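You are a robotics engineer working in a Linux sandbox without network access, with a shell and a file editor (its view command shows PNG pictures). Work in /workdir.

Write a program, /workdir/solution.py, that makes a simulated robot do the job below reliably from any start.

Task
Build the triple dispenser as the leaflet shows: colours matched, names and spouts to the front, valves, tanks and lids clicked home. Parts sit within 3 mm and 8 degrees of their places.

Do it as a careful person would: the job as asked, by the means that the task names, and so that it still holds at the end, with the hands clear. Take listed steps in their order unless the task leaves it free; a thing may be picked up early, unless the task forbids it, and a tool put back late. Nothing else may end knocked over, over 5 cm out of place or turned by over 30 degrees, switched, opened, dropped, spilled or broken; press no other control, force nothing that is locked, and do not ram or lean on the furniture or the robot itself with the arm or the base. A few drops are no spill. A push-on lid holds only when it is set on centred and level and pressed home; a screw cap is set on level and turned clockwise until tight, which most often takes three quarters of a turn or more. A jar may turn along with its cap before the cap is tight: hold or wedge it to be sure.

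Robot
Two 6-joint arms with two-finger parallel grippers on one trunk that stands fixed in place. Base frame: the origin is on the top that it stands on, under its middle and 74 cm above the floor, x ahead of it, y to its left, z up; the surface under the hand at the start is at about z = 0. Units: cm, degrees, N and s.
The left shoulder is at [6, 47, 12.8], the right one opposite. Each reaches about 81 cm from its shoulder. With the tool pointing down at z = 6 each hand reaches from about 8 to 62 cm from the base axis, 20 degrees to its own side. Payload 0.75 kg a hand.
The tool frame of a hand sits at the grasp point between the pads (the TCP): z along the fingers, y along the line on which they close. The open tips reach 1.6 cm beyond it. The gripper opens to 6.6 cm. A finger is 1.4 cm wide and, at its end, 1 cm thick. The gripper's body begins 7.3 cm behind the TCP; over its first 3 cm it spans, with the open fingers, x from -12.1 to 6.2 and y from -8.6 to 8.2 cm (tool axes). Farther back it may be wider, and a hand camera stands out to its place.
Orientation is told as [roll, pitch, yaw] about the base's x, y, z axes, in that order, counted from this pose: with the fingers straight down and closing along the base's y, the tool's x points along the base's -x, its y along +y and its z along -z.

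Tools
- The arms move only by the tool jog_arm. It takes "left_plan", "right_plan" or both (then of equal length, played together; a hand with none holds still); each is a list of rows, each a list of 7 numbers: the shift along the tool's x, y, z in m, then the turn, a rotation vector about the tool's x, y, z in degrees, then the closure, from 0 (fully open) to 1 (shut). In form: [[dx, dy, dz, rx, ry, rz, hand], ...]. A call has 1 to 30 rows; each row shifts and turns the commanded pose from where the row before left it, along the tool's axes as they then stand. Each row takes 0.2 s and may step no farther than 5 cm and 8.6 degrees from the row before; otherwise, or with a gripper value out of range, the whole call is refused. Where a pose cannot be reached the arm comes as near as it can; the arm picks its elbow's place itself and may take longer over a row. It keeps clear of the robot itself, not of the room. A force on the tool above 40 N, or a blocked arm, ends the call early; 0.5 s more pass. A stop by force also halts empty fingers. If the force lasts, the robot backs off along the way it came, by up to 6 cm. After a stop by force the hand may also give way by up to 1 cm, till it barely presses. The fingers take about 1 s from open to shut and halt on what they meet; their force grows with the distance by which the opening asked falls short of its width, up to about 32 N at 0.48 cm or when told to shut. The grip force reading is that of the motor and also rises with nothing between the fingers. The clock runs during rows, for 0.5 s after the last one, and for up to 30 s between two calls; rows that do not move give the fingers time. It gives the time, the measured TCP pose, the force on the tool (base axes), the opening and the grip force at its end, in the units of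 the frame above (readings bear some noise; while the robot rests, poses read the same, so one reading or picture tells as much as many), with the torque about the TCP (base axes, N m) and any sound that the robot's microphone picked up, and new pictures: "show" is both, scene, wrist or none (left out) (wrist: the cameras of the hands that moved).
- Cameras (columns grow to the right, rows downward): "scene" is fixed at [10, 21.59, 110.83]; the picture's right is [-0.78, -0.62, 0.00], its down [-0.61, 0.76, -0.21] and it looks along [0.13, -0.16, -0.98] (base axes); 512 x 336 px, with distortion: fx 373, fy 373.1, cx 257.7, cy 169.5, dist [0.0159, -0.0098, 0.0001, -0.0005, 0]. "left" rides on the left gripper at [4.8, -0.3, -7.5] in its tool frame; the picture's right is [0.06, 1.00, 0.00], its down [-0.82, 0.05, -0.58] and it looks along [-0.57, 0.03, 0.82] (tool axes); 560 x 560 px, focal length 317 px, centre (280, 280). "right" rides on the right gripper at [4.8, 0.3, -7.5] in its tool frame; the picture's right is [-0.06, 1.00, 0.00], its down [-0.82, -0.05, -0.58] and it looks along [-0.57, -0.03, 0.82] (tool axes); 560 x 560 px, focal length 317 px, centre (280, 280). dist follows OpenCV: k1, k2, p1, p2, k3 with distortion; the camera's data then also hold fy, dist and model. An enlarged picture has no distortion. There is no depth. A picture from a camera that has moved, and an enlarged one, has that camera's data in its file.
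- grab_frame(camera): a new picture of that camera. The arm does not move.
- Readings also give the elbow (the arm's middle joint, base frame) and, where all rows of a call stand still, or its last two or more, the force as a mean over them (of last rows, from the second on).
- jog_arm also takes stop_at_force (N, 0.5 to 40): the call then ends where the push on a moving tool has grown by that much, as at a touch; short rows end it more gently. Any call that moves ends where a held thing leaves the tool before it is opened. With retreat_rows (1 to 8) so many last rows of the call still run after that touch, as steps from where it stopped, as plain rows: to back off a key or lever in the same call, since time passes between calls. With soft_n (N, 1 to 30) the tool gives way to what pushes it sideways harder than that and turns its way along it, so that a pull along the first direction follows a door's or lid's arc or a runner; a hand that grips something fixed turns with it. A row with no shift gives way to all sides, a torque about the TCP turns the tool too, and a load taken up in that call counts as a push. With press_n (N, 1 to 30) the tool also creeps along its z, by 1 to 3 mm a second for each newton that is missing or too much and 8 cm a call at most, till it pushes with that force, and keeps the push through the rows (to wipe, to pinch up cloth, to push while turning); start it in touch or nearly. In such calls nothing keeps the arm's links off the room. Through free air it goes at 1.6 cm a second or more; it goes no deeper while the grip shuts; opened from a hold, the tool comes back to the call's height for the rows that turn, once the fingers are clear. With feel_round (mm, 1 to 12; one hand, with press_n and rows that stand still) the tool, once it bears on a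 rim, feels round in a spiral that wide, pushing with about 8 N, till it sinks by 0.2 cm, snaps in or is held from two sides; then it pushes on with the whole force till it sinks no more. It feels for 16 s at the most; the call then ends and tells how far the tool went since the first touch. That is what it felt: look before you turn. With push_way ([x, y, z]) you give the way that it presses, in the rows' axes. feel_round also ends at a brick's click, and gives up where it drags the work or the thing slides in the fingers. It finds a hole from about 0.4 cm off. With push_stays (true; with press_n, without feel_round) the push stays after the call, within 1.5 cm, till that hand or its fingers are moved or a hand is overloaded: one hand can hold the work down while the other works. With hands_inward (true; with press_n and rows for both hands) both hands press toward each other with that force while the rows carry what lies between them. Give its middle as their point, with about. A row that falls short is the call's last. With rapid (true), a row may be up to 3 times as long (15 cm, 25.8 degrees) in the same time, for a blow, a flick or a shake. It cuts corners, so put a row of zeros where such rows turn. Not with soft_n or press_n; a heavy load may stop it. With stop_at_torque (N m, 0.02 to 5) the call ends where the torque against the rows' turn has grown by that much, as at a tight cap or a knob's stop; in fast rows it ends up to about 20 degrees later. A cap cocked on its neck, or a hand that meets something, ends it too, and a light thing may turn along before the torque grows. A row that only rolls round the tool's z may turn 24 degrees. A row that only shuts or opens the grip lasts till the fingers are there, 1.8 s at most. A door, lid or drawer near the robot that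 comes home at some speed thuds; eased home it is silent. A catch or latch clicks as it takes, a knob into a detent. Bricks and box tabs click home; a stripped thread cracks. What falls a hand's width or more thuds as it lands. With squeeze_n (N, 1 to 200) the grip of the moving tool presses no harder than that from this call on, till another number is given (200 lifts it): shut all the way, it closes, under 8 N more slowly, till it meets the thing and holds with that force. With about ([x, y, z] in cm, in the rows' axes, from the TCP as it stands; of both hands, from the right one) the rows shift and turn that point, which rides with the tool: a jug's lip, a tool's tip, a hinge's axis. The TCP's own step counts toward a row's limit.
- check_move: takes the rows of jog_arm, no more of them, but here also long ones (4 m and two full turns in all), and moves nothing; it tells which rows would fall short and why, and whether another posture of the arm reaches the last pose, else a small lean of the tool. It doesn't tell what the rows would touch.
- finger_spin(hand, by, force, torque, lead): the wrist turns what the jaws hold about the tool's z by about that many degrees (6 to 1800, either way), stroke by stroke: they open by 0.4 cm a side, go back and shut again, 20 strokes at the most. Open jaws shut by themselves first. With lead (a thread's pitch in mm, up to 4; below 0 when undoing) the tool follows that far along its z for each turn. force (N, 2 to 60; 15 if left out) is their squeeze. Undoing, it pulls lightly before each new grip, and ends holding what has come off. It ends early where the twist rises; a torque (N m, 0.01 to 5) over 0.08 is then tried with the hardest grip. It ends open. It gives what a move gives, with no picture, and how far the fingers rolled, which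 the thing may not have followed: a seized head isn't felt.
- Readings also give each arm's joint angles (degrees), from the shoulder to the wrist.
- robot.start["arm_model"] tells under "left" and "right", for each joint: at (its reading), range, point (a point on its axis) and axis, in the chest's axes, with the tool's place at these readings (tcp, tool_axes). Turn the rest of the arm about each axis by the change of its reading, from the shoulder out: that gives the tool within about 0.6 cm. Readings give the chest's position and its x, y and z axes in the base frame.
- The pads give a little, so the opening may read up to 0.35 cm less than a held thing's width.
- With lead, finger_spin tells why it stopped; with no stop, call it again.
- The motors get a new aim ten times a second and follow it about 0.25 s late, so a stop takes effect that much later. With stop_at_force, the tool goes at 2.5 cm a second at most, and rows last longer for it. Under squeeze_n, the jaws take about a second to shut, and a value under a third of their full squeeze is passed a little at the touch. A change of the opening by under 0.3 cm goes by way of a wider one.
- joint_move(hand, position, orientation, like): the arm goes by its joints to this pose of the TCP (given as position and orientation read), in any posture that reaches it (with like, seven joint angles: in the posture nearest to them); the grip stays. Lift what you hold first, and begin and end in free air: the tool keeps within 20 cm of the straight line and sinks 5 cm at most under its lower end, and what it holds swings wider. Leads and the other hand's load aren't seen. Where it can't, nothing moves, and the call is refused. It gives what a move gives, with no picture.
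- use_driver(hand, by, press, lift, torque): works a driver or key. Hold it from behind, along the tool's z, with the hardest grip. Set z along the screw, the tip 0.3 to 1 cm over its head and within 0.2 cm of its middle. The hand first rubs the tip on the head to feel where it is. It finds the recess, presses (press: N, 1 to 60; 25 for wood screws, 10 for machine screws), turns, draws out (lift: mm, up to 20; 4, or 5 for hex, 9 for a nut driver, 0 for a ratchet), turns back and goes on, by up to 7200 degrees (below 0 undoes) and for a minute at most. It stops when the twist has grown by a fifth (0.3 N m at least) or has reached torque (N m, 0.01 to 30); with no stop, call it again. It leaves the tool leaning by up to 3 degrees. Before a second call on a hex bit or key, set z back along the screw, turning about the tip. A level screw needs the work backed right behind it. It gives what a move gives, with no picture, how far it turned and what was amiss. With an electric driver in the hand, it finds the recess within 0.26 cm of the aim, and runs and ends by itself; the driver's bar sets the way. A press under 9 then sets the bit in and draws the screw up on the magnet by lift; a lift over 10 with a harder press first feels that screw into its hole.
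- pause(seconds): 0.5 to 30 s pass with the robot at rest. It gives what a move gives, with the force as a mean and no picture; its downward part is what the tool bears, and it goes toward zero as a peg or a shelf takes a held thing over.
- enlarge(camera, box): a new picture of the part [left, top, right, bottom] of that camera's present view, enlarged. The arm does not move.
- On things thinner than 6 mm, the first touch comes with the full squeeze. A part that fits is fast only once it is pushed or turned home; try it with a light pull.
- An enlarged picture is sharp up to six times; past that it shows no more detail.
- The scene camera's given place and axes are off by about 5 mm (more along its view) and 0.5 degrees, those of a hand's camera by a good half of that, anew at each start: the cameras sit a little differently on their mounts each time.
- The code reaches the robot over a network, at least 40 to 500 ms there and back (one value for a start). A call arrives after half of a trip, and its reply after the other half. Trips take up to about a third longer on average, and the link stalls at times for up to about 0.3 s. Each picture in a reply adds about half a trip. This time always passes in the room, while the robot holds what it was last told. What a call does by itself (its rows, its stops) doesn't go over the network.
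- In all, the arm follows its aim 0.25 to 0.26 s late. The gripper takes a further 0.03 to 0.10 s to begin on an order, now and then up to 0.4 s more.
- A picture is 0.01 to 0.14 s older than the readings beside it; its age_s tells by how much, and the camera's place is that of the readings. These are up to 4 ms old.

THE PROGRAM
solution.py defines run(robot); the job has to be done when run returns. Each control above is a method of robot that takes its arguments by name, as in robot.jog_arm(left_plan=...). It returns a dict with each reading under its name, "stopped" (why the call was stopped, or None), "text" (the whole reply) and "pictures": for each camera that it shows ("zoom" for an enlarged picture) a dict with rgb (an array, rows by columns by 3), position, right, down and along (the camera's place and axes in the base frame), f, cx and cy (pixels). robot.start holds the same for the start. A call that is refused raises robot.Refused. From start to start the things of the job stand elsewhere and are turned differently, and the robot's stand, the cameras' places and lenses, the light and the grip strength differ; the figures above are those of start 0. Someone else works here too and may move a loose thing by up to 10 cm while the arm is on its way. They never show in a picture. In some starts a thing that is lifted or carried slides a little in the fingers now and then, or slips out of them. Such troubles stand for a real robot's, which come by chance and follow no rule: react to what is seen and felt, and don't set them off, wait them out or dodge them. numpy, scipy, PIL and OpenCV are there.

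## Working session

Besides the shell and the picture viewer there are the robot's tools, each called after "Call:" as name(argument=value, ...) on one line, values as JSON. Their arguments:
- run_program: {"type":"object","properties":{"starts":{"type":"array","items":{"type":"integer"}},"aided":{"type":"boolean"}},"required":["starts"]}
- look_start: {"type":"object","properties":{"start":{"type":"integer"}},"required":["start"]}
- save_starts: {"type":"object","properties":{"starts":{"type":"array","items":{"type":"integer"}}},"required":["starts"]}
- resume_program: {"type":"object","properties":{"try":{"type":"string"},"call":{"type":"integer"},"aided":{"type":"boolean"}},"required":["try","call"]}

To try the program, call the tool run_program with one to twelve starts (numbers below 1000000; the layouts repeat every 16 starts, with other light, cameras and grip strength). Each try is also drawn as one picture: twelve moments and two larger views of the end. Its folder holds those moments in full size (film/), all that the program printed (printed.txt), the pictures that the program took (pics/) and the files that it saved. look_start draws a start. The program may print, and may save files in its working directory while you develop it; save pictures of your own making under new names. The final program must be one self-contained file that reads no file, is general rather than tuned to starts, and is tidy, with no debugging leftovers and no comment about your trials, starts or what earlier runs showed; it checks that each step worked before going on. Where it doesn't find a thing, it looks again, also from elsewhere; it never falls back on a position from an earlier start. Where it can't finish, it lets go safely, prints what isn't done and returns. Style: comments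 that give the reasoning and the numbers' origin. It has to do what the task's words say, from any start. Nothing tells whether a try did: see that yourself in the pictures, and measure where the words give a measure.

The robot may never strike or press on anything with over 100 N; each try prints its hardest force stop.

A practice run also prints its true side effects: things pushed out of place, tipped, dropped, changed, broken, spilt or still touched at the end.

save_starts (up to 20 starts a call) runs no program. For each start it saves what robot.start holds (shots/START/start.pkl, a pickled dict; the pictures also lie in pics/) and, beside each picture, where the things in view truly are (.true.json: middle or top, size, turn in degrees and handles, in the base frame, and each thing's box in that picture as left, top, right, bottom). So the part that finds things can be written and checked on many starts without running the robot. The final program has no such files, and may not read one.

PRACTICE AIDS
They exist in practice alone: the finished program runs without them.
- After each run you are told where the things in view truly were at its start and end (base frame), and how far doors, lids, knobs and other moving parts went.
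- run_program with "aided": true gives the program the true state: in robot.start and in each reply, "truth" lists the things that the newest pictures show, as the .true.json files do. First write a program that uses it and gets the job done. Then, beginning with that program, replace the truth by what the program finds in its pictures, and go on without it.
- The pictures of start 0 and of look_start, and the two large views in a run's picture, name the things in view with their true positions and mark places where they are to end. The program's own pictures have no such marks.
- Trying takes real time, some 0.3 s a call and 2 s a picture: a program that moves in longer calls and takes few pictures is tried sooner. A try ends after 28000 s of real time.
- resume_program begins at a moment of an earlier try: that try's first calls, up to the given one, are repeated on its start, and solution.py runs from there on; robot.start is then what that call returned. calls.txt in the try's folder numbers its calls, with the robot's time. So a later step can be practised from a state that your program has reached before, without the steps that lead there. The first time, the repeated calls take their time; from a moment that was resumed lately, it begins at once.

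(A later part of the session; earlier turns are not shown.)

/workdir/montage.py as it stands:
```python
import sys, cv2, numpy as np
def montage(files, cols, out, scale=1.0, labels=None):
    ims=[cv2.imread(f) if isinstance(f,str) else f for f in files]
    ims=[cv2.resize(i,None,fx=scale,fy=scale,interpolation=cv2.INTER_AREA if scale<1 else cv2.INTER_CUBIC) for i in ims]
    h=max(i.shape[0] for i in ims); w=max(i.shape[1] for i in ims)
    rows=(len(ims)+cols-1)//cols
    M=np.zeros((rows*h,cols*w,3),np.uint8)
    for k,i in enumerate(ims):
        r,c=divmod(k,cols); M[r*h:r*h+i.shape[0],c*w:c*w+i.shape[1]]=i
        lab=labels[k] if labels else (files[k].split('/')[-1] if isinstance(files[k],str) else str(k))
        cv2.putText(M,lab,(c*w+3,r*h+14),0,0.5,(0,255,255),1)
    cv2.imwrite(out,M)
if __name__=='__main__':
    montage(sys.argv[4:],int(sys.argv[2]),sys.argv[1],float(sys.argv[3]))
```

```bash
cd /workdir; for s in 9 12 5; do echo "--- $s"; grep -v '^ \|Traceback\|TypeError' runs/020_start$s/printed.txt | cut -c1-200; grep TEXT runs/020_start$s/detail.txt | cut -c1-330 | head -8; done
```

```text
--- 9
base [31.93 15.45 -0.06  0.37] n 18 least 16 fronts? 0 t 99.6
orange plate r0 82s x3 wedge0,wedge1 s1.00 [(0.6, 0)]
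green plate l0 51s x1  s0.89 [(0.6, 0)]
Trying again: there is no clear way.
Trying again: the blue plate does not go in.
Trying again: the left arm was stopped: stopped in row 1 (left hand): the force on the tool passed its limit at 48 N (the readings are from after the stop); the commanded pose is now the measured one.
orange valve l0 51s x1 snap,wedge1 s0.99 [(2.8, 0)]
   TEXT c160 clock: 286.2 | left_position: [26.84, 46.35, 23.09] | left_orientation: [-3.2, -0.4, 1.6] | left_contact_force: [0.5, -0.3, -0.3] | left_wrist_torque: [-0.04, 0.02, 0.0] | left_grip_width: 4.21 | left_grip_force: 0.1 | left_joint angles: [-1.2, -28.9, 0.0, 116.8, 3.2, 91.7, 0.4] | left_elbow: [-3.15, 46.77, 41.92] |
   TEXT c162 clock: 288.8 | left_position: [26.84, 46.35, 23.09] | left_orientation: [-3.2, -0.4, 1.6] | left_contact_force: [0.9, 0.6, -0.1] | left_wrist_torque: [0.0, -0.02, -0.02] | left_grip_width: 4.21 | left_grip_force: 0.0 | left_joint angles: [-1.2, -28.9, 0.0, 116.8, 3.2, 91.7, 0.4] | left_elbow: [-3.34, 46.88, 41.9] | 
   TEXT c317 clock: 511.2 | left_position: [21.76, 23.84, 3.62] | left_orientation: [-3.6, -24.6, -85.1] | left_contact_force: [2.2, -0.4, -1.6] | left_mean force: [-7.98, 2.64, 12.85] | left_wrist_torque: [-0.03, 0.05, -0.02] | left_grip_width: 3.83 | left_grip_force: 0.0 | left_joint angles: [42.2, -9.0, 0.0, 145.1, 36.7, 33.4
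   TEXT c319 clock: 513.9 | left_position: [20.62, 23.8, 3.78] | left_orientation: [-5.7, -24.2, -84.7] | left_contact_force: [0.6, 0.0, -0.9] | left_mean force: [-12.02, 8.81, 14.98] | left_wrist_torque: [0.0, 0.04, 0.04] | left_grip_width: 5.98 | left_grip_force: 0.0 | left_joint angles: [43.3, -9.8, 0.0, 145.5, 36.6, 35.2, -7
   TEXT c371 clock: 577.2 | left_position: [28.05, 52.66, 11.21] | left_orientation: [3.3, 0.5, -156.4] | left_contact_force: [-0.8, 0.3, 1.0] | left_wrist_torque: [-0.07, 0.03, 0.0] | left_grip_width: 6.6 | left_grip_force: 0.1 | left_joint angles: [-17.2, -21.0, 0.0, 134.1, 3.5, 66.0, -175.1] | left_elbow: [1.18, 45.48, 43.02]
   TEXT c382 clock: 593.5 | left_position: [16.37, 42.74, 13.49] | left_orientation: [19.9, -48.5, -163.9] | left_contact_force: [0.9, -0.7, -0.8] | left_wrist_torque: [0.03, -0.12, 0.07] | left_grip_width: 6.6 | left_grip_force: 0.1 | left_joint angles: [-15.7, -14.2, 0.0, 139.7, 20.7, 102.1, -175.2] | left_elbow: [4.66, 46.81,
--- 12
base [36.59  9.81 -0.03 -0.28] n 18 least 20 fronts? 0 t 98.3
orange plate r0 46s x1 sought,sought s0.50 [(0.6, 0)]
green plate r-16 36s x1  s0.87 [(0.6, 0)]
blue plate l0 62s x2 wedge0 s0.79 [(0.6, 0)]
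green valve l0 38s x1 snap s0.99 [(2.8, 0)]
orange valve l0 41s x1 snap s0.98 [(2.8, 0)]
   TEXT c213 clock: 335.9 | left_position: [21.95, 38.86, 3.99] | left_orientation: [0.0, -2.1, 85.1] | left_contact_force: [-0.3, -0.3, 3.0] | left_wrist_torque: [0.11, 0.15, -0.01] | left_grip_width: 6.58 | left_grip_force: 0.0 | left_joint angles: [29.1, -20.6, 0.0, 150.0, -2.4, 51.5, 115.6] | left_elbow: [1.64, 49.38, 42.94]
--- 5
base [36.25 10.17 -0.06  0.82] n 18 least 13 fronts? 0 t 100.5
green plate r-16 45s x1  s0.78 [(0.6, 0)]
Trying again: there is no room for the hand at the orange plate.
orange plate r8 42s x1  s0.88 [(0.6, 0)]
blue plate l0 43s x1  s0.90 [(0.6, 0)]
blue valve l0 43s x1 snap s1.00 [(2.8, 0)]
green valve l0 42s x1 snap s0.99 [(2.8, 0)]
orange valve l0 43s x1 snap s0.99 [(2.8, 0)]
seal l0 44s x1  s1.00 [(6.4, 0)]
seal l0 51s x1  s0.93 [(6.4, 0)]
seal l0 41s x1  s1.00 [(6.4, 0)]
blue tank l0 83s x2 snap, pop s0.87 [(6.4, 0)]
green tank l0 86s x2 snap, pop s0.92 [(6.4, 0)]
orange tank l-8 89s x2 snap, pop s0.93 []
strainer l0 53s x1  s0.93 [(12.6, 0)]
strainer r-16 49s x1  s0.93 [(12.6, 0)]
strainer r-40 57s x1  s0.96 [(12.6, 0)]
Trying another spot: the right arm was stopped: stopped in row 3 (right hand): the force on the tool passed its limit at 40 N (the readings are from after the stop); the commanded pose is now the meas
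Trying another spot: the right hand met something on its way down.
Trying another spot: the right hand met something on its way down.
Trying again: the right hand does not reach that far.
green lid l-24 112s x2 snap,pop,snap,pop,snap s1.00 [(13.6, 0)]
   TEXT c721 clock: 1160.5 | left_position: [27.05, 46.87, 23.32] | left_orientation: [-1.3, -2.0, 3.5] | left_contact_force: [0.1, -0.1, -0.3] | left_mean force: [-0.21, -0.37, -0.69] | left_wrist_torque: [-0.02, -0.01, 0.02] | left_grip_width: 6.54 | left_grip_force: 0.1 | left_joint angles: [-0.8, -29.6, 0.0, 116.8, 1.2, 90.8
   TEXT c743 clock: 1218.0 | left_position: [27.04, 46.87, 23.32] | left_orientation: [-1.3, -2.0, 3.5] | left_contact_force: [0.0, -0.2, 0.3] | left_wrist_torque: [-0.04, 0.02, 0.0] | left_grip_width: 6.54 | left_grip_force: 0.0 | left_joint angles: [-0.8, -29.6, 0.0, 116.8, 1.2, 90.8, 2.7] | left_elbow: [-3.79, 46.79, 41.75] |
   TEXT c745 clock: 1222.0 | left_position: [27.05, 46.87, 23.32] | left_orientation: [-1.3, -2.0, 3.5] | left_contact_force: [0.2, 0.6, 0.4] | left_wrist_torque: [0.0, 0.0, 0.01] | left_grip_width: 6.54 | left_grip_force: 0.0 | left_joint angles: [-0.8, -29.6, 0.0, 116.8, 1.2, 90.8, 2.7] | left_elbow: [-3.79, 46.79, 41.75] | ri
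   TEXT c749 clock: 1229.9 | left_position: [27.05, 46.87, 23.32] | left_orientation: [-1.3, -2.0, 3.5] | left_contact_force: [-0.8, 1.2, -0.3] | left_wrist_torque: [0.01, 0.0, 0.03] | left_grip_width: 6.54 | left_grip_force: 0.2 | left_joint angles: [-0.8, -29.6, 0.0, 116.8, 1.2, 90.8, 2.7] | left_elbow: [-3.79, 46.79, 41.75] |
   TEXT c751 clock: 1232.7 | left_position: [27.05, 46.87, 23.32] | left_orientation: [-1.3, -2.0, 3.5] | left_contact_force: [0.5, -0.2, -0.7] | left_wrist_torque: [0.0, 0.0, 0.0] | left_grip_width: 6.54 | left_grip_force: 0.0 | left_joint angles: [-0.8, -29.6, 0.0, 116.8, 1.2, 90.8, 2.7] | left_elbow: [-3.79, 46.79, 41.75] | r
   TEXT c753 clock: 1236.0 | left_position: [27.05, 46.87, 23.32] | left_orientation: [-1.3, -2.0, 3.5] | left_contact_force: [-1.0, -0.2, -0.2] | left_wrist_torque: [0.02, -0.02, -0.01] | left_grip_width: 6.54 | left_grip_force: 0.0 | left_joint angles: [-0.8, -29.6, 0.0, 116.8, 1.2, 90.8, 2.7] | left_elbow: [-3.79, 46.79, 41.7
   TEXT c755 clock: 1239.3 | left_position: [27.05, 46.87, 23.32] | left_orientation: [-1.3, -2.0, 3.5] | left_contact_force: [0.0, -0.9, 0.6] | left_wrist_torque: [0.0, -0.02, 0.0] | left_grip_width: 6.54 | left_grip_force: 0.0 | left_joint angles: [-0.8, -29.6, 0.0, 116.8, 1.2, 90.8, 2.7] | left_elbow: [-3.79, 46.79, 41.75] | 
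   TEXT c846 clock: 1390.5 | left_position: [26.97, 46.62, 22.85] | left_orientation: [-1.2, -2.2, 3.6] | left_contact_force: [2.5, -0.9, 0.2] | left_wrist_torque: [0.05, -0.05, -0.01] | left_grip_width: 6.61 | left_grip_force: 0.0 | left_joint angles: [0.1, -30.0, 0.0, 118.0, 1.0, 89.7, 3.6] | left_elbow: [-3.78, 47.01, 41.86] 
```

```bash
cd /workdir && sed -n '160,163p;317p' runs/020_start9/calls.txt | cut -c1-600; grep -n "^==\|TROUBLE" runs/020_start9/detail.txt | cut -c1-170;  grep -n "^==\|TROUBLE" runs/020_start5/detail.txt | tail -14 | cut -c1-170; grep -n "^==\|TROUBLE" runs/020_start0/detail.txt | cut -c1-170
```

```text
160 286.2 s jog_arm
161 287.3 s jog_arm
162 288.8 s jog_arm
163 293.8 s jog_arm
317 511.2 s jog_arm
33:== orange plate [ 49.96 -26.70] right tilt 0 cost 1.5 -> orange t100 c47 [ 72.70  49.72  48.73   0.00  81.55 162.33]
110:== green plate [14.41 10.58] left tilt 0 cost 0.3 -> green t182 c104 [-63.17  11.39 114.88   0.00  53.73  27.19]
147:== blue plate [ 12.10 -19.91] right tilt 0 cost 4.4 -> [13.00  4.50] t233 c133 [82.26 39.07 69.68  0.00 71.25 72.91]
173:TROUBLE there is no clear way
175:== blue plate [ 12.17 -19.76] left tilt -32 cost 3.3 -> blue t287 c161 [-37.52  -9.09 149.04 -54.57  31.12  98.27]
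347:TROUBLE the blue plate does not go in
349:== blue plate [ 12.17 -19.91] left tilt -24 cost 4.3 -> blue t469 c288 [-42.67  -8.70 144.84 -34.64  31.97  75.51]
386:TROUBLE the left arm was stopped: stopped in row 1 (left hand): the force on the tool passed its limit at 48 N (the readings are from after the stop); the commanded p
388:== orange valve [29.50 37.19] left tilt 0 cost 0.1 -> orange t514 c337 [-58.04  28.93  81.63   0.00  69.44 -57.65]
435:== blue valve [28.03 53.42] left tilt 0 cost 0.3 -> blue t565 c368 [-42.83   6.73 116.09   0.00  57.18 -42.58]
239:== orange valve [31.49 46.08] left tilt 0 cost 0.3 -> orange t367 c208 [-56.31  43.32  55.86   0.00  80.82 -56.75]
278:== seal [17.33 15.89] left tilt 0 cost 0.0 -> blue t410 c235 [-43.30  15.51  97.53   0.00  66.96  -3.71]
316:== seal [50.31 25.46] left tilt 0 cost 0.1 -> green t455 c265 [-50.70  26.90  79.54   0.00  73.56   8.97]
358:== seal [19.12 24.53] left tilt 0 cost 0.2 -> orange t507 c299 [-56.32  42.48  52.35   0.00  85.17   3.36]
394:== blue tank [44.83 40.35] left tilt 0 cost 0.0 -> blue t549 c327 [-43.28  12.54  91.66   0.00  75.80  -3.60]
472:== green tank [50.76 51.24] left tilt 0 cost 0.0 -> green t632 c384 [-50.69  24.72  73.16   0.00  82.13   9.01]
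553:== orange tank [50.90 32.23] left tilt -8 cost 0.7 -> orange t718 c444 [-56.14  33.97  57.95  -0.50  80.10   3.61]
635:== strainer [17.26 -3.15] left tilt 0 cost 0.0 -> blue t807 c505 [-43.28  11.34  87.50   0.00  81.16  -3.56]
676:== strainer [51.51 -5.66] right tilt -16 cost 1.6 -> orange t861 c538 [57.86 33.20 54.61  0.68 76.20 -2.45]
714:== strainer [ 60.22 -12.19] right tilt -40 cost 3.4 -> green t911 c569 [62.62 32.50 63.37 -2.22 44.17  3.43]
762:== orange lid [ 37.58 -22.05] right tilt -16 cost 3.3 -> orange t969 c608 [57.86 33.38 55.35  0.68 75.29 -2.45]
941:TROUBLE the right hand does not reach that far
949:== green lid [ 31.79 -13.16] left tilt -24 cost 4.3 -> green t1257 c767 [-53.05   8.46  95.64   6.74  52.66 -16.26]
1055:== blue lid [ 28.93 -22.72] right tilt 0 cost 5.8 -> [17.50  1.50] t1435 c875 [76.66 35.27 77.69  0.00 67.03 -7.52]
36:== blue plate [ 15.06 -16.00] left tilt -24 cost 3.5 -> blue t122 c50 [ -59.20   23.30   99.74   11.73   78.41 -155.22]
37:TROUBLE there is no clear way
39:== blue plate [ 15.06 -16.00] right tilt 0 cost 4.3 -> [17.50 -4.50] t132 c52 [ 74.86  24.68  95.06   0.00  60.26 -27.73]
65:== blue plate [17.54 -4.30] left tilt 0 cost 0.0 -> blue t178 c77 [-52.43  10.48 116.40   0.00  53.12  36.10]
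103:== orange plate [52.70 -5.94] right tilt 24 cost 8.9 -> [17.50 -4.50] t229 c107 [ 79.25  39.71  71.70  -9.27  90.81 -21.64]
105:TROUBLE there is no room for the hand at the orange plate
```

View /workdir/runs/020_start5/film.png

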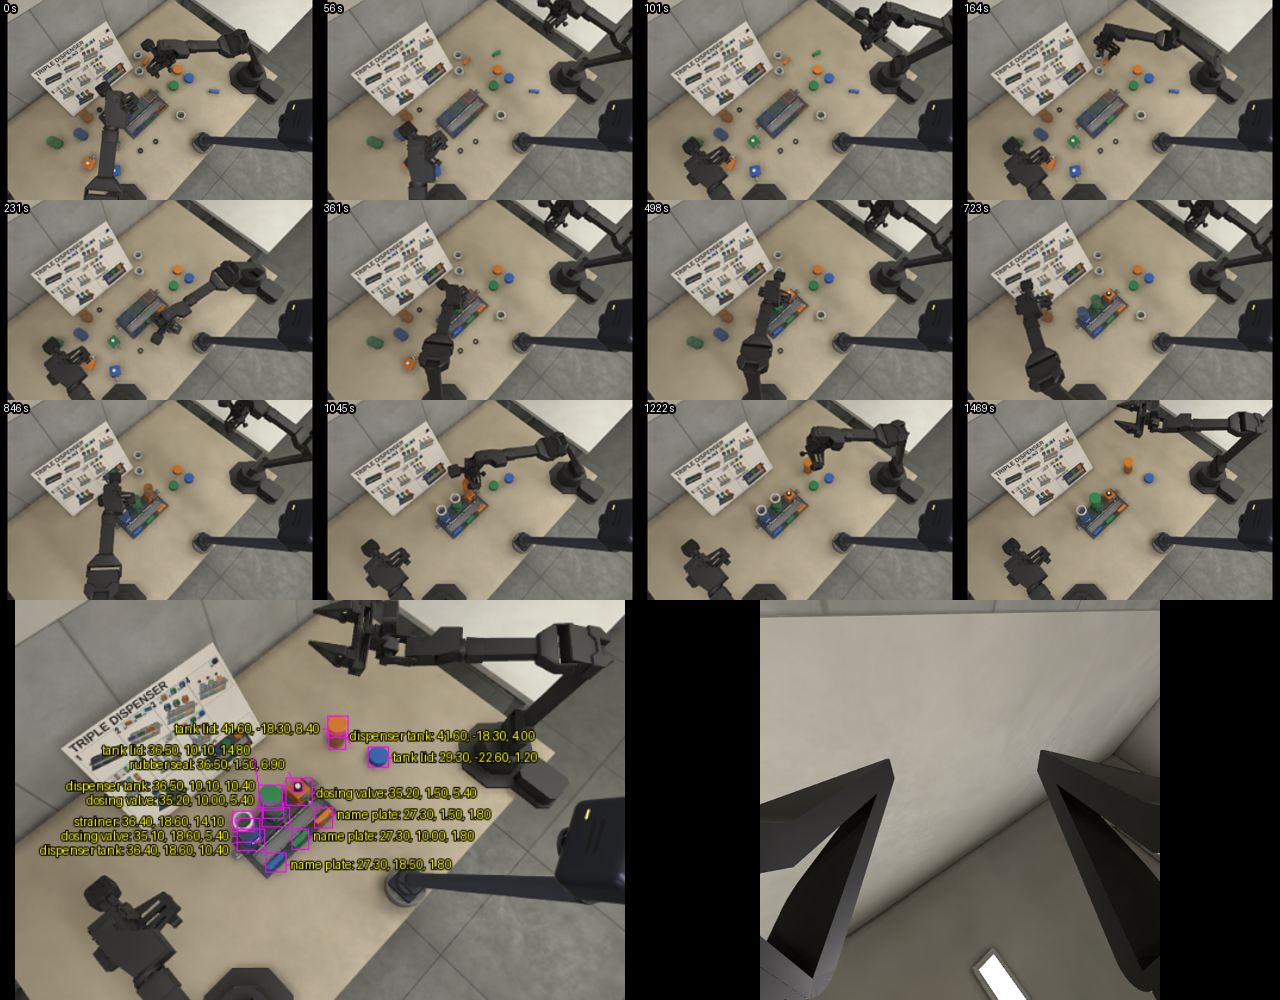

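```bash
cd /workdir && grep -rhoi "[^|]*short[^|]*" runs/01[0-7]*/printed.txt runs/01[0-7]*/detail.txt 2>/dev/null | cut -c1-260 | sort | uniq | head -4; sed -n '414,471p' runs/020_start5/detail.txt | cut -c1-150
```

```text
{'stopped': None, 'text': "left hand would fall short: row 1 (row 1: the arm would meet the robot's body; short by 2.5 cm and 1.0 degrees; no clear posture reaches the last pose from here)", 'left hand would fall short': "row 1 (row 1: the arm would meet the r
      fit 98 base True c346 152 0.87 [ 0.02 -0.02 -0.01 -0.02  0.02 -0.01] [0.01 0.02 0.05]
      fit 99 held c346 109 0.89 [-0.03 -0.00  0.00 -0.02  0.19  0.05] [0.03 0.02 0.01]
      held moved [ 0.00 -0.00 -0.00  0.08  0.17 -0.05] w 4.71
  lower [0.65 0.37 0.60] from [-0.06 -0.00  1.73 -0.17  0.23 -0.22] drag 1.9
    c347 [-0.09 -0.00  1.40 -0.08  0.26 -0.21] F [0.40 0.10 1.90] step [ 0.00  0.17  0.48  0.06 -0.67]
    c348 [ 0.06 -0.01  0.99 -0.02 -0.18  0.28] F [ 0.70 -0.30  1.90] step [-0.00  0.17  0.49  0.08 -0.71]
    c349 [ 0.01  0.03  0.72 -0.02 -0.18  0.27] F [ 0.50 -0.40  2.00] step [-0.00  0.14  0.46 -0.04 -0.54]
  lower [0.20 0.40] from [ 0.01  0.03  0.72 -0.02 -0.18  0.27] drag 1.9
    c350 [ 0.02  0.03  0.29 -0.02 -0.18  0.25] F [ 0.60 -0.40  2.10] step [-0.00  0.17  0.54  0.00 -0.71]
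    c351 [ 0.01  0.03  0.22 -0.02 -0.18  0.25] F [ 0.10 -0.20  1.60] step [-0.00  0.04  0.11  0.00 -0.15]
  lower [-0.50  0.20] from [ 0.01  0.03  0.22 -0.02 -0.18  0.25] drag 1.9
    c352 [ 0.04  0.01  0.04 -0.08 -0.26  0.24] F [ 0.90 -0.40  3.40] step [ 0.00  0.09  0.26  0.00 -0.35]
   HEARD snap, pop c353
    c353 [ 0.00 -0.00 -0.07 -0.02 -0.18  0.24] F [-0.00 -0.20  6.90] step [ 0.00  0.09  0.26  0.00 -0.35]
    c354 [-0.01 -0.02 -0.07 -0.11 -0.12  0.24] F [-0.30  0.00  7.80] step [ 0.00 -0.05 -0.14 -0.00  0.19]
  blocked
  press 20
    c355 [ 0.01 -0.03 -0.08 -0.17 -0.20  0.03] F [ 0.80 -0.70 10.00] step [-0.00  0.24  0.21  0.00  0.01]
    c356 [-0.01 -0.02 -0.08 -0.11 -0.12  0.04] F [ 0.80 -0.40 11.20] step [-0.00  0.24  0.21  0.00  0.01]
    c357 [-0.02 -0.02 -0.09 -0.11 -0.12  0.04] F [ 2.90 -2.80 17.40] step [-0.00  0.24  0.21  0.00  0.01]
    c358 [-0.03 -0.01 -0.10 -0.11 -0.12  0.03] F [ 3.20 -2.90 20.10] step [-0.00  0.24  0.21  0.00  0.01]
    c359 [-0.03 -0.00 -0.10 -0.11 -0.12  0.03] F [ 2.80 -2.50 21.40] step [-0.00  0.24  0.21  0.00  0.01]
    c360 [-0.03  0.01 -0.07 -0.11 -0.12  0.03] F [0.20 0.60 9.80] step [-0.01 -1.23 -0.93 -0.01 -0.11]
  pressed False
      fit 100 base True c363 152 0.88 [ 0.01  0.02  0.01 -0.01  0.05 -0.07] [0.01 0.02 0.05]
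      fit 101 held c363 110 0.89 [ 0.03 -0.01 -0.00 -0.08 -0.21  0.04] [0.04 0.02 0.01]
      held moved [-0.01  0.00  0.00  0.00 -0.23 -0.04] w 4.71
  approach (1.75,) from [ 0.09 -0.07  4.04 -0.40 -0.27  0.05]
    c364 [-0.02 -0.01  3.26 -0.02 -0.00  0.53] F [0.60 0.00 1.10] step [-0.05  0.25  1.12 -0.01 -1.12]
    c365 [ 0.01 -0.03  2.59 -0.08 -0.07  0.11] F [ 0.40 -0.20  1.60] step [-0.00  0.24  1.12  0.04 -1.35]
    c366 [-0.03 -0.00  1.76 -0.09 -0.07  0.08] F [ 0.10 -0.40  1.60] step [-0.00  0.29  1.21  0.03 -1.45]
      fit 102 base True c367 153 0.84 [ 0.01 -0.01 -0.00 -0.01 -0.00  0.03] [0.01 0.02 0.05]
      fit 103 held c367 107 0.89 [ 0.01 -0.00 -0.00 -0.01 -0.12  0.04] [0.04 0.02 0.01]
      held moved [-0.00  0.00  0.00 -0.04 -0.11 -0.04] w 4.71
  lower [0.65 0.37 0.60] from [-0.01  0.01  1.75 -0.20 -0.17  0.07] drag 1.6
    c368 [-0.01 -0.02  1.38 -0.12 -0.17  0.09] F [ 0.40 -0.50  1.80] step [-0.00  0.22  0.40  0.00 -0.54]
    c369 [-0.04  0.03  0.93 -0.13 -0.17  0.07] F [-0.00 -0.50  1.30] step [-0.00  0.21  0.43  0.03 -0.55]
    c370 [-0.02 -0.00  0.66 -0.13 -0.17  0.07] F [ 0.40 -0.70  1.40] step [-0.00  0.19  0.27  0.02 -0.44]
  lower [0.20 0.40] from [-0.02 -0.00  0.66 -0.13 -0.17  0.07] drag 1.6
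    c371 [-0.00 -0.03  0.31 -0.13 -0.17  0.05] F [ 0.60 -0.50  1.50] step [ 0.00  0.18  0.54  0.00 -0.71]
    c372 [-0.00 -0.06  0.13 -0.13 -0.17  0.05] F [ 0.70 -0.70  1.50] step [ 0.00  0.05  0.15  0.00 -0.20]
  lower [-0.50  0.20] from [-0.00 -0.06  0.13 -0.13 -0.17  0.05] drag 1.6
    c373 [-0.00 -0.03 -0.02 -0.13 -0.17  0.04] F [ 1.00 -1.10  4.40] step [ 0.00  0.09  0.26  0.00 -0.35]
    c374 [-0.02 -0.03 -0.11 -0.13 -0.17  0.04] F [-0.60  0.70  6.00] step [-0.00  0.09  0.26  0.00 -0.35]
    c375 [-0.02 -0.03 -0.10 -0.13 -0.17  0.04] F [-0.90  1.00  3.80] step [ 0.00 -0.08 -0.21 -0.00  0.28]
  blocked
  press 20
    c376 [-0.03 -0.03 -0.11 -0.13 -0.17  0.04] F [-0.60  0.60  5.00] step [0.00 0.24 0.21 0.00 0.00]
    c377 [-0.03 -0.03 -0.12 -0.13 -0.17  0.04] F [ 2.60 -1.90 13.90] step [0.00 0.24 0.21 0.00 0.00]
    c378 [-0.03 -0.02 -0.12 -0.13 -0.17  0.04] F [ 2.20 -2.10 15.10] step [0.00 0.24 0.21 0.00 0.00]
    c379 [-0.04 -0.02 -0.13 -0.13 -0.17  0.13] F [ 3.60 -2.20 18.10] step [0.00 0.24 0.21 0.00 0.00]
    c380 [-0.04 -0.01 -0.14 -0.13 -0.17  0.13] F [ 3.60 -2.50 21.00] step [0.00 0.24 0.21 0.00 0.00]
    c381 [-0.03 -0.01 -0.11 -0.13 -0.17  0.13] F [-0.80  0.80  9.20] step [ 0.00 -1.22 -0.93 -0.00 -0.11]
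  pressed False
      fit 104 base True c384 223 0.67 [ 0.04  0.03 -0.03 -0.00 -0.04  0.02] [0.01 0.02 0.05]
      fit 105 placed c384 75 0.87 [ 0.02  0.01 -0.04 -0.13  0.42 -0.00] [0.05 0.05 0.03]
DONE blue tank l0 83s x2 snap, pop s0.87 [(6.4, 0)] [{'name': 'dispenser tank', 'centre': [36.4, 18.6, 10.4], 'size': [4.8, 4.8, 8.0], 'yaw': -84.0, '
```

```bash
cd /workdir && R=runs/020_start5; python3 montage.py v/a.png 3 1 $R/o098.jpg $R/o100.jpg $R/o104.jpg; grep -n "HEARD\|^==" $R/detail.txt | sed -n '7,60p' | cut -c1-60 | tr '\n' ';'; sed -n '782,822p' $R/detail.txt | cut -c1-150
```

```text
189:   HEARD snap c176;199:== green valve [31.53 30.79] left tilt 0 cost 0.1 -> gre;229:   HEARD snap c204;239:== orange valve [31.49 46.08] left tilt 0 cost 0.3 -> or;268:   HEARD snap c231;278:== seal [17.33 15.89] left tilt 0 cost 0.0 -> blue t410 ;316:== seal [50.31 25.46] left tilt 0 cost 0.1 -> green t455;358:== seal [19.12 24.53] left tilt 0 cost 0.2 -> orange t50;394:== blue tank [44.83 40.35] left tilt 0 cost 0.0 -> blue ;426:   HEARD snap, pop c353;472:== green tank [50.76 51.24] left tilt 0 cost 0.0 -> gree;506:   HEARD snap, pop c412;553:== orange tank [50.90 32.23] left tilt -8 cost 0.7 -> or;588:   HEARD snap, pop c473;635:== strainer [17.26 -3.15] left tilt 0 cost 0.0 -> blue t;676:== strainer [51.51 -5.66] right tilt -16 cost 1.6 -> ora;714:== strainer [ 60.22 -12.19] right tilt -40 cost 3.4 -> g;762:== orange lid [ 37.58 -22.05] right tilt -16 cost 3.3 ->;792:   HEARD snap c632;801:   HEARD pop c638;826:   HEARD snap c654;949:== green lid [ 31.79 -13.16] left tilt -24 cost 4.3 -> g;996:   HEARD snap c808;1003:   HEARD pop c812;1008:   HEARD snap c815;1035:   HEARD pop c833;1040:   HEARD snap c837;1055:== blue lid [ 28.93 -22.72] right tilt 0 cost 5.8 -> [1;      held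 moved [-0.01 -0.00 -0.00 -0.06  0.27 -0.05] w 5.3
  lower [1.90 0.37 0.60] from [ 0.12  0.08  2.37 -1.11  0.75  0.14] drag 3.1
    c626 [ 0.05  0.14  2.04 -1.27  0.73  0.18] F [5.00 6.20 2.60] step [ 0.00 -0.19  0.93  0.09 -0.63]
    c627 [-0.09 -0.02  1.79 -1.71  0.97  0.18] F [ 0.20  0.50 -1.00] step [-0.00 -0.07  0.25 -0.05 -0.01]
  lower [0.20 0.40] from [-0.09 -0.02  1.79 -1.71  0.97  0.18] drag 3.1
    c628 [-0.07 -0.02  1.44 -1.80  1.02  0.21] F [4.90 6.80 2.70] step [ 0.00 -0.11  0.95  0.00 -0.84]
    c629 [-0.09 -0.01  0.93 -1.84  1.15  0.19] F [4.80 7.50 2.70] step [-0.00 -0.09  0.93  0.00 -0.83]
    c630 [-0.14 -0.05  0.41 -2.02  1.24  0.23] F [5.60 8.30 2.30] step [ 0.00 -0.07  0.89  0.00 -0.82]
    c631 [-0.11 -0.03  0.15 -1.93  1.19  0.17] F [5.50 8.60 2.40] step [ 0.00 -0.03  0.44  0.00 -0.42]
  lower [-0.50  0.20] from [-0.11 -0.03  0.15 -1.93  1.19  0.17] drag 3.1
   HEARD snap c632
    c632 [-0.05 -0.00  0.02 -1.81  1.01  0.28] F [5.80 8.20 2.70] step [ 0.00 -0.02  0.42  0.00 -0.40]
    c633 [-0.06 -0.01  0.02 -1.81  1.01  0.28] F [ 3.20  3.90 -1.10] step [ 0.00  0.01 -0.15 -0.00  0.14]
  blocked
  press 20
    c634 [-0.07 -0.05  0.00 -1.73  0.96  0.29] F [3.70 4.90 2.40] step [ 0.00  0.33  0.26 -0.00  0.20]
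    c635 [-0.09 -0.10 -0.00 -1.77  1.10  0.32] F [3.70 5.00 4.60] step [ 0.00  0.33  0.26 -0.00  0.20]
    c636 [-0.11 -0.15 -0.00 -1.86  1.15  0.31] F [4.60 6.40 7.50] step [ 0.00  0.33  0.26 -0.00  0.20]
    c637 [-0.15 -0.23 -0.01 -1.95  1.20  0.31] F [ 7.20 10.50 11.40] step [ 0.00  0.33  0.26 -0.00  0.20]
   HEARD pop c638
    c638 [-0.20 -0.33 -0.01 -2.13  1.30  0.30] F [ 4.90  6.80 10.80] step [ 0.00  0.33  0.26 -0.00  0.20]
    c639 [-0.22 -0.35  0.06 -2.03  1.24  0.21] F [4.20 6.20 3.30] step [-0.09 -2.13 -0.44  0.13 -0.93]
  pressed False
      fit 166 base True c642 177 0.75 [ 0.01 -0.06  0.01 -0.00  0.03  0.01] [0.01 0.02 0.05]
      fit 167 held c642 119 0.60 [ 0.06  0.00  0.06  0.02 -0.72  0.08] [0.02 0.01 0.02]
      fit 168 sought c642 119 0.64 [-0.54  0.01  0.38 -0.07 -8.72  0.33] [0.02 0.01 0.02]
      held moved [-0.06  0.00 -0.04 -0.04 -0.72 -0.07] w 5.3
  approach (3.0,) from [ 0.08  0.12  5.35  0.86 -0.31  0.06]
    c643 [-0.06  0.06  4.94  0.69 -0.32  0.09] F [4.70 6.80 0.90] step [-0.06 -0.25  1.85  0.00 -1.13]
    c644 [-0.11  0.04  3.93  0.25 -0.09  0.07] F [ 6.40 10.40  2.60] step [ 0.00 -0.14  1.49 -0.16 -1.13]
    c645 [-0.10  0.02  3.01 -0.03  0.05  0.15] F [ 6.60 10.30  2.20] step [ 0.00 -0.18  2.08 -0.22 -1.76]
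      fit 169 base True c646 192 0.80 [ 0.00 -0.01  0.02  0.02  0.04  0.01] [0.01 0.02 0.04]
      fit 170 held c646 119 0.58 [ 0.01  0.00 -0.00  0.00 -0.63  0.09] [0.02 0.01 0.02]
      fit 171 sought c646 118 0.61 [-0.82  0.01  0.42 -0.11  2.56 -0.15] [0.02 0.01 0.02]
      held moved [ 0.01  0.00  0.00 -0.03 -0.63 -0.08] w 5.3
  lower [1.90 0.37 0.60] from [-0.08 -0.02  2.96  0.64 -0.15  0.23] drag 2.5
    c647 [ 0.01 -0.00  2.99  0.82 -0.56 -0.05] F [6.10 8.60 2.20] step [ 0.00 -0.05  0.83 -0.09 -0.80]
    c648 [-0.01 -0.02  2.35  0.65 -0.47 -0.09] F [6.60 9.60 2.50] step [-0.00 -0.04  0.81  0.02 -0.69]
    c649 [ 0.01 -0.01  2.11  0.64 -0.47 -0.06] F [5.60 9.50 1.50] step [-0.00 -0.03  0.80 -0.00 -0.74]
    c650 [ 0.05  0.04  1.89  0.82 -0.58 -0.12] F [6.30 9.40 1.50] step [-0.00 -0.02  0.46  0.03 -0.41]
  lower [0.20 0.40] from [ 0.05  0.04  1.89  0.82 -0.58 -0.12] drag 2.5
```

View /workdir/v/a.png

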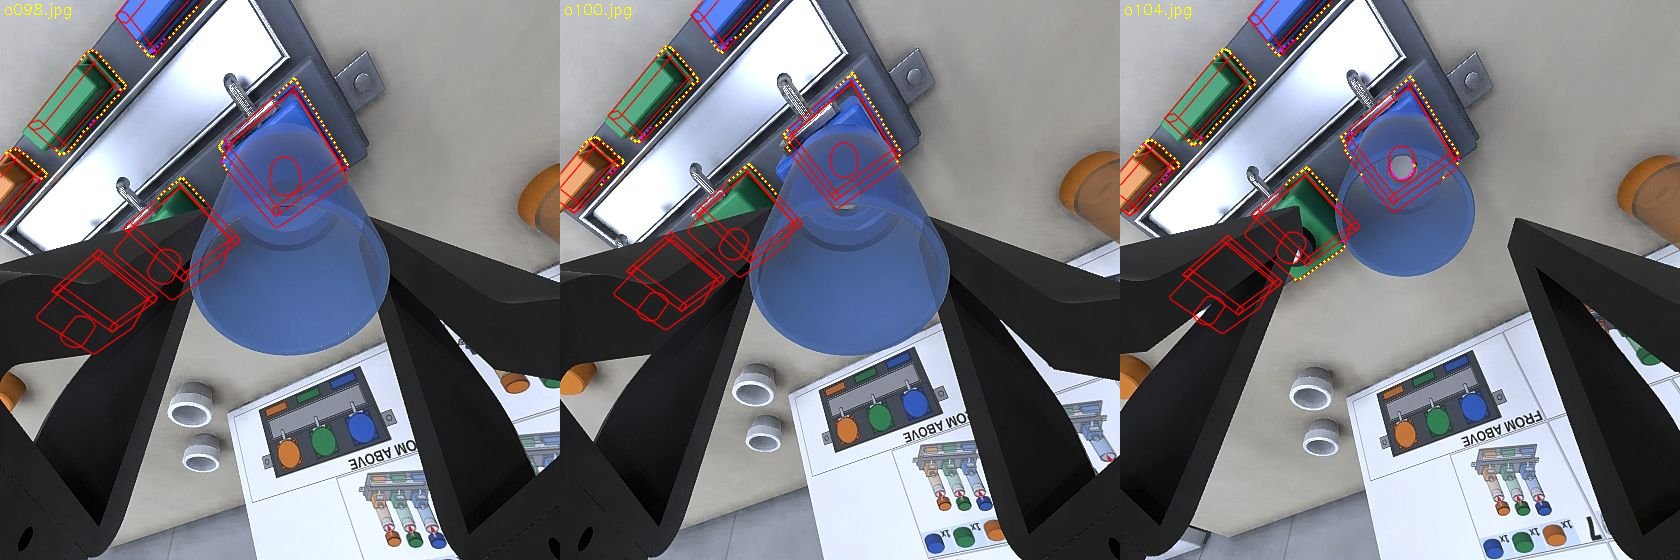

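```bash
cd /workdir && for r in 014_start12 014_start3 014_start5 014_start9 015_start3 016_start9 017_start15; do echo "-- $r"; cat runs/$r/detail.txt runs/$r/printed.txt 2>/dev/null | grep -i "heard\|^==\|snap\|pop" | cut -c1-90 | tr '\n' ';' | cut -c1-900; echo; done; sed -n '822,850p' runs/020_start5/detail.txt | cut -c1-130;  sed -n '992,1053p' runs/020_start5/detail.txt | grep -v "fit \|held" | cut -c1-130
```

```text
-- 014_start12
== orange plate right [ 0.  0. 90.] 89.52791742341067;== orange plate right [ 0.  0. 90.] 89.47981806071266;== orange valve left [0. 0. 0.] -0.5246705009035079;   3 t183 [ 0.16  0.02 -0.07] [-0.16 -0.13  0.41] F [ 5.6 -5.9  4.9] w 4.55 snap;== seal left [  0.   0. -60.] -59.992335083803255;== orange tank left [ -2.09  -7.82 -29.95] -60.085843688910465;down t280 [-0.11 -0.07  0.71] [-0.12  0.29 -0.01] F [ 1.9 -3.9 10.8] w 4.68 pop;   3 t283 [-0.13 -0.06  0.72] [-0.3   0.18 -0.09] F [ 0.3 -1.9  7. ] w 4.68 snap;== strainer left [ -2.09  -7.82 -29.95] -60.179376215264085;ENTER t330 [0.15 0.03 2.15] [-0.57 -0.37  0.06] F [ 6.3 -6.3 20.3] w 4.6 pop;JAM t330 [0.09 0.05 2.14] [-0.53 -0.3   0.06] F [ 6.3 -6.3 20.3] w 4.6 pop;down t342 [ 0.12 -0.08  0.78] [ 0.49  0.22 -0.16] F [ 2.9 -5.  11.8] w 4.59 snap;== orange lid right [  8.38 -14.51  59.59] 59.7082445258063;   6 t389 [-0.05 -0.05 -0.14] [-

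-- 014_start3
== orange plate right [ 12.56 -12.56  89.36] 89.88024081589782;== orange valve left [0. 0. 0.] -0.29102063670267964;   3 t218 [0.1  0.02 0.  ] [-0.69 -0.45  0.13] F [ 6.3 -5.4  7.8] w 4.55 snap;== seal left [0. 0. 0.] -59.83422328966851;ready t265 [-0.22  0.25  1.53] [ 0.84  0.48 -0.03] F [ 2.7 -4.3  3.6] w 2.48 snap;   3 t274 [-0.07  0.14  0.27] [ 0.29  0.16 -0.01] F [ 1.7 -1.2  1.5] w 2.48 pop;== orange tank left [ -2.09  -7.82 -29.95] -59.923979835058624;down t312 [ 0.16 -0.28  0.68] [0.39 0.33 0.05] F [-0.5  1.1  4.2] w 4.66 snap;eased t313 [ 0.22 -0.36  0.67] [0.3  0.28 0.04] F [-1.9  3.8  2.1] w 4.66 pop;seen t313 [ 0.22 -0.4   0.58] [-0.15  0.07  0.2 ] F [-1.9  3.8  2.1] w 4.66 pop;== strainer left [ -6.28 -15.17 -44.7 ] -74.88867103490466;   3 t369 [-0.15  0.06  0.09] [0.31 0.36 0.02] F [-1.3  1.8  2.8] w 4.47 snap;== orange lid right [ 12.56 -12.56  89.36] 59.823167050554204;  1

-- 014_start5
== green plate right [ 12.56 -12.56  89.36] 90.70947556206823;== green valve left [0. 0. 0.] 0.4644683132245805;   3 t219 [0.06 0.03 0.01] [ 0.    0.12 -0.07] F [ 2.2 -2.1  4.4] w 4.54 snap;== seal left [  0.   0. -60.] -44.48465414733367;== green tank left [0. 0. 0.] -44.50690943560572;   3 t316 [ 0.09 -0.14  0.68] [-0.4  -0.17 -0.07] F [ 0.1 -0.6  1. ] w 4.73 pop;  12 t320 [ 0.08 -0.08 -0.13] [ 0.07  0.21 -0.08] F [-0.7  1.4 10.3] w 4.73 snap, snap;== strainer left [  0.   0. -75.] -59.504935037354976;   3 t367 [ 0.01 -0.02  0.01] [0.1  0.05 0.11] F [ 0.1 -0.9 10.6] w 4.45 pop;== green lid left [-12.56 -21.75 -59.09] -44.600969890916126;   3 t408 [-0.06  0.09 -0.06] [0.23 0.1  0.1 ] F [-0.6 -0.9  5.6] w 5.31 snap;eased t410 [-0.08  0.07 -0.04] [0.29 0.03 0.24] F [ 0.6 -1.6  6.3] w 5.31 pop, snap;seen t410 [-0.04  0.05 -0.11] [ 0.12 -0.29  0.2 ] F [ 0.6 -1.6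  6.3] w 5.31 pop, snap;valve

-- 014_start9
== green plate left [ -0.  -0. -90.] -89.70315306514375;== green valve left [0. 0. 0.] 0.7742076104587435;== green valve left [0. 0. 0.] 0.7982163181256239;== green valve left [0. 0. 0.] 0.7604307885956345;

-- 015_start3

-- 016_start9

-- 017_start15

  lower [0.20 0.40] from [ 0.05  0.04  1.89  0.82 -0.58 -0.12] drag 2.5
    c651 [ 0.02  0.00  1.34  0.64 -0.48 -0.07] F [6.70 9.40 1.40] step [-0.00 -0.07  0.89  0.00 -0.82]
    c652 [ 0.03  0.01  1.07  0.59 -0.56 -0.07] F [6.30 9.10 1.90] step [-0.00 -0.05  0.85  0.00 -0.80]
    c653 [ 0.03  0.02  1.03  0.94 -0.77 -0.12] F [5.40 8.40 4.30] step [-0.00 -0.04  0.84  0.00 -0.79]
   HEARD snap c654
    c654 [ 0.03  0.02  1.04  1.37 -1.01 -0.06] F [5.30 7.20 5.90] step [-0.00 -0.03  0.82  0.00 -0.79]
    c655 [-0.14 -0.26  1.06  0.67 -0.62 -0.12] F [-1.40 -2.20 -3.50] step [-0.00  0.05 -1.53 -0.00  1.48]
  blocked
  press 12
    c656 [-0.19 -0.32  1.11  0.50 -0.51 -0.04] F [-1.80 -2.20 -3.20] step [-0.00  0.33  0.26 -0.00  0.22]
    c657 [-0.23 -0.35  1.11  0.45 -0.38 -0.02] F [ 0.00 -0.20 -1.00] step [-0.00  0.33  0.26 -0.00  0.22]
    c658 [-0.23 -0.51  1.02  0.01 -0.35 -0.09] F [1.90 2.90 0.80] step [-0.00  0.33  0.26 -0.00  0.22]
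    c659 [-0.23 -0.53  1.06  0.01 -0.35 -0.10] F [-1.30 -1.90 -3.00] step [-0.01 -0.98 -0.86 -0.10  0.09]
  pressed False
      fit 172 base True c662 178 0.74 [-0.00 -0.06 -0.03 -0.06  0.01  0.07] [0.01 0.02 0.05]
      fit 173 held c662 120 0.59 [ 0.01 -0.00 -0.01  0.01 -0.65  0.09] [0.02 0.01 0.02]
      fit 174 sought c662 120 0.62 [-0.72 -0.00 -0.15 -0.30  3.28 -0.03] [0.02 0.01 0.02]
      held moved [ 0.01 -0.00  0.00 -0.04 -0.65 -0.08] w 5.3
  approach (3.0,) from [ 0.13  0.23  5.31  0.91 -0.31  0.07]
    c663 [ 0.09  0.36  4.03  0.22 -0.14  0.16] F [3.60 4.90 2.40] step [ 0.07 -0.60  2.46 -0.03 -1.36]
    c664 [-0.02  0.24  3.07 -0.44  0.32  0.14] F [2.20 3.80 0.20] step [ 0.00 -0.51  1.71 -0.22 -0.69]
      fit 175 base True c665 188 0.78 [ 0.01  0.02  0.02  0.05 -0.01  0.02] [0.01 0.02 0.04]
      fit 176 held c665 118 0.63 [ 0.00 -0.00 -0.01  0.02 -0.50  0.06] [0.02 0.01 0.01]
      held moved [ 0.01 -0.00  0.01 -0.04 -0.50 -0.05] w 5.3
  lower [1.90 0.37 0.60] from [0.02 0.19 3.04 0.01 0.21 0.18] drag 2.4
    c666 [-0.05  0.11  2.37 -0.55  0.39  0.13] F [5.00 8.10 2.00] step [ 0.00 -0.29  1.15 -0.13 -0.69]
    c667 [ 0.05 -0.00  2.00 -0.92  0.14  0.05] F [4.70 7.10 1.50] step [-0.00 -0.24  1.08 -0.15 -0.83]
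    c668 [ 0.04 -0.00  1.99 -0.92  0.14  0.05] F [5.10 8.00 2.10] step [ 0.00 -0.06  0.25  0.08 -0.19]
    c669 [ 0.07  0.03  1.83 -0.92  0.14  0.07] F [5.50 7.60 2.00] step [-0.00 -0.06  0.23  0.06 -0.17]
    c805 [-0.02 -0.04  0.27 -1.43 -1.03 -0.19] F [ 0.60 -0.20  2.20] step [ 0.00  0.07  0.20  0.03 -0.27]
  lower [-0.50  0.20] from [-0.02 -0.04  0.27 -1.43 -1.03 -0.19] drag 2.6
    c806 [ 0.03 -0.07  0.11 -1.54 -1.19 -0.20] F [ 0.60 -0.60  3.50] step [-0.00  0.10  0.27  0.04 -0.36]
    c807 [ 0.07 -0.12  0.09 -1.73 -1.30 -0.25] F [ 0.10 -0.30  8.80] step [ 0.00  0.10  0.26  0.05 -0.36]
   HEARD snap c808
    c808 [ 0.03 -0.08  0.00 -1.53 -1.32 -0.25] F [-0.70  0.50  4.60] step [-0.00 -0.11 -0.29 -0.05  0.40]
  blocked
  press 20
    c809 [ 0.06  0.01  0.03 -1.42 -1.17  0.06] F [-0.40  0.80  6.40] step [ 0.00  0.27  0.28 -0.06  0.33]
    c810 [ 0.03  0.02  0.02 -1.36 -1.08 -0.04] F [ 1.30 -1.80  9.30] step [ 0.00  0.27  0.28 -0.06  0.33]
    c811 [-0.06  0.03 -0.03 -1.23 -1.04 -0.29] F [ 1.60 -2.60 14.40] step [ 0.00  0.27  0.28 -0.06  0.33]
   HEARD pop c812
    c812 [-0.12  0.09 -0.04 -1.19 -0.83 -0.23] F [ 3.20 -3.80 15.70] step [ 0.00  0.27  0.28 -0.06  0.33]
    c813 [-0.15  0.15 -0.05 -1.06 -0.82  0.13] F [ 3.60 -4.90 19.20] step [ 0.00  0.27  0.28 -0.06  0.33]
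    c814 [-0.14  0.14 -0.00 -1.00 -0.73  0.13] F [0.40 0.10 5.10] step [-0.05 -1.46 -1.37  0.28 -0.85]
  pressed False
   HEARD snap c815
  approach (3.0,) from [ 0.02 -0.04  5.10 -0.37 -0.35 -0.27]
    c818 [-0.02 -0.05  4.48 -0.23 -0.27 -0.37] F [-0.10 -0.30  1.90] step [ 0.09  0.21  0.99  0.10 -0.98]
    c819 [-0.01 -0.03  3.75  0.19  0.15 -0.03] F [ 0.30 -0.50  1.90] step [-0.00  0.26  1.02  0.19 -1.07]
    c820 [-0.03 -0.02  3.02  0.19  0.15 -0.05] F [ 0.10 -0.70  1.80] step [-0.00  0.09  1.37  0.18 -1.57]
  lower [1.90 0.37 0.60] from [ 0.01 -0.02  3.00  0.06 -0.04 -0.16] drag 1.9
    c822 [-0.01  0.01  2.63  0.16  0.01 -0.11] F [ 0.10 -0.90  1.70] step [-0.00  0.09  0.60  0.07 -0.68]
    c823 [-0.01 -0.04  2.32  0.09 -0.08 -0.12] F [ 0.60 -0.40  1.50] step [-0.00  0.10  0.60  0.07 -0.74]
    c824 [ 0.01  0.05  1.98  0.09 -0.07 -0.13] F [ 0.10 -0.90  1.80] step [-0.00  0.10  0.59  0.13 -0.69]
  lower [0.20 0.40] from [ 0.01  0.05  1.98  0.09 -0.07 -0.13] drag 1.9
    c825 [-0.02  0.08  1.58  0.15  0.01 -0.14] F [ 0.50 -0.60  1.80] step [-0.00  0.15  0.58  0.07 -0.72]
    c826 [ 0.04 -0.01  1.12  0.09 -0.07 -0.15] F [ 0.50 -0.80  1.90] step [ 0.00  0.15  0.57  0.07 -0.72]
    c827 [ 0.04  0.03  0.75  0.14  0.02 -0.16] F [ 0.40 -0.40  1.50] step [-0.00  0.17  0.56  0.07 -0.72]
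    c828 [ 0.02  0.00  0.30  0.07  0.07 -0.02] F [-0.20 -0.80  3.00] step [-0.00  0.17  0.55  0.07 -0.72]
    c829 [ 0.02  0.01  0.16  0.06  0.07 -0.12] F [ 0.40 -0.80  1.80] step [-0.00  0.05  0.13  0.02 -0.18]
  lower [-0.50  0.20] from [ 0.02  0.01  0.16  0.06  0.07 -0.12] drag 1.9
    c830 [ 0.03 -0.04  0.11 -0.13 -0.04 -0.07] F [-0.10 -0.10  4.40] step [ 0.00  0.09  0.27  0.04 -0.36]
    c831 [ 0.03 -0.04  0.09 -0.13 -0.04 -0.07] F [-1.10  0.90  4.00] step [ 0.00 -0.07 -0.20 -0.03  0.27]
  blocked
  press 20
    c832 [ 0.01 -0.00  0.01  0.01 -0.17  0.54] F [ 0.40 -1.60  7.30] step [-0.00  0.27  0.27 -0.06  0.30]
   HEARD pop c833
    c833 [ 0.02  0.02 -0.01 -0.06 -0.12  0.59] F [ 1.10 -2.20  9.20] step [-0.00  0.27  0.27 -0.06  0.30]
    c834 [-0.03  0.05 -0.03  0.01 -0.17  0.54] F [ 2.60 -3.90 13.30] step [-0.00  0.27  0.27 -0.06  0.30]
    c835 [-0.05  0.09 -0.04  0.07 -0.08  0.44] F [ 3.00 -4.30 15.70] step [-0.00  0.27  0.27 -0.06  0.30]
    c836 [-0.09  0.14 -0.06  0.12 -0.00  0.44] F [ 2.90 -4.90 18.70] step [-0.00  0.27  0.27 -0.06  0.30]
   HEARD snap c837
    c837 [-0.05  0.11 -0.03  0.08 -0.22  0.49] F [ 0.40 -2.00  5.90] step [-0.15 -1.51 -0.91  0.76 -1.49]
  pressed False
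DONE green lid l-24 112s x2 snap,pop,snap,pop,snap s1.00 [(13.6, 0)] [{'name': 'tank lid', 'centre': [36.5, 10.1, 14.8], 'size': [
   TEXT c846 clock: 1390.5 | left_position: [26.97, 46.62, 22.85] | left_orientation: [-1.2, -2.2, 3.6] | left_contact_force: [2.5
   TEXT c848 clock: 1393.9 | left_position: [26.93, 46.62, 22.85] | left_orientation: [-1.2, -2.2, 3.6] | left_contact_force: [2.6
   TEXT c864 clock: 1421.6 | left_position: [27.5, 46.53, 22.79] | left_orientation: [-1.5, -1.3, 3.6] | left_contact_force: [-1.4
   TEXT c866 clock: 1424.1 | left_position: [27.46, 46.52, 22.72] | left_orientation: [-1.5, -1.2, 3.6] | left_contact_force: [-0.
   TEXT c868 clock: 1427.0 | left_position: [27.45, 46.53, 22.67] | left_orientation: [-1.6, -1.1, 3.6] | left_contact_force: [0.5
   TEXT c870 clock: 1430.2 | left_position: [27.48, 46.55, 22.62] | left_orientation: [-1.6, -1.0, 3.6] | left_contact_force: [-0.
   TEXT c872 clock: 1432.7 | left_position: [27.48, 46.56, 22.6] | left_orientation: [-1.6, -1.0, 3.6] | left_contact_force: [-1.0
   TEXT c874 clock: 1435.1 | left_position: [27.48, 46.56, 22.58] | left_orientation: [-1.6, -1.0, 3.7] | left_contact_force: [-0.
```

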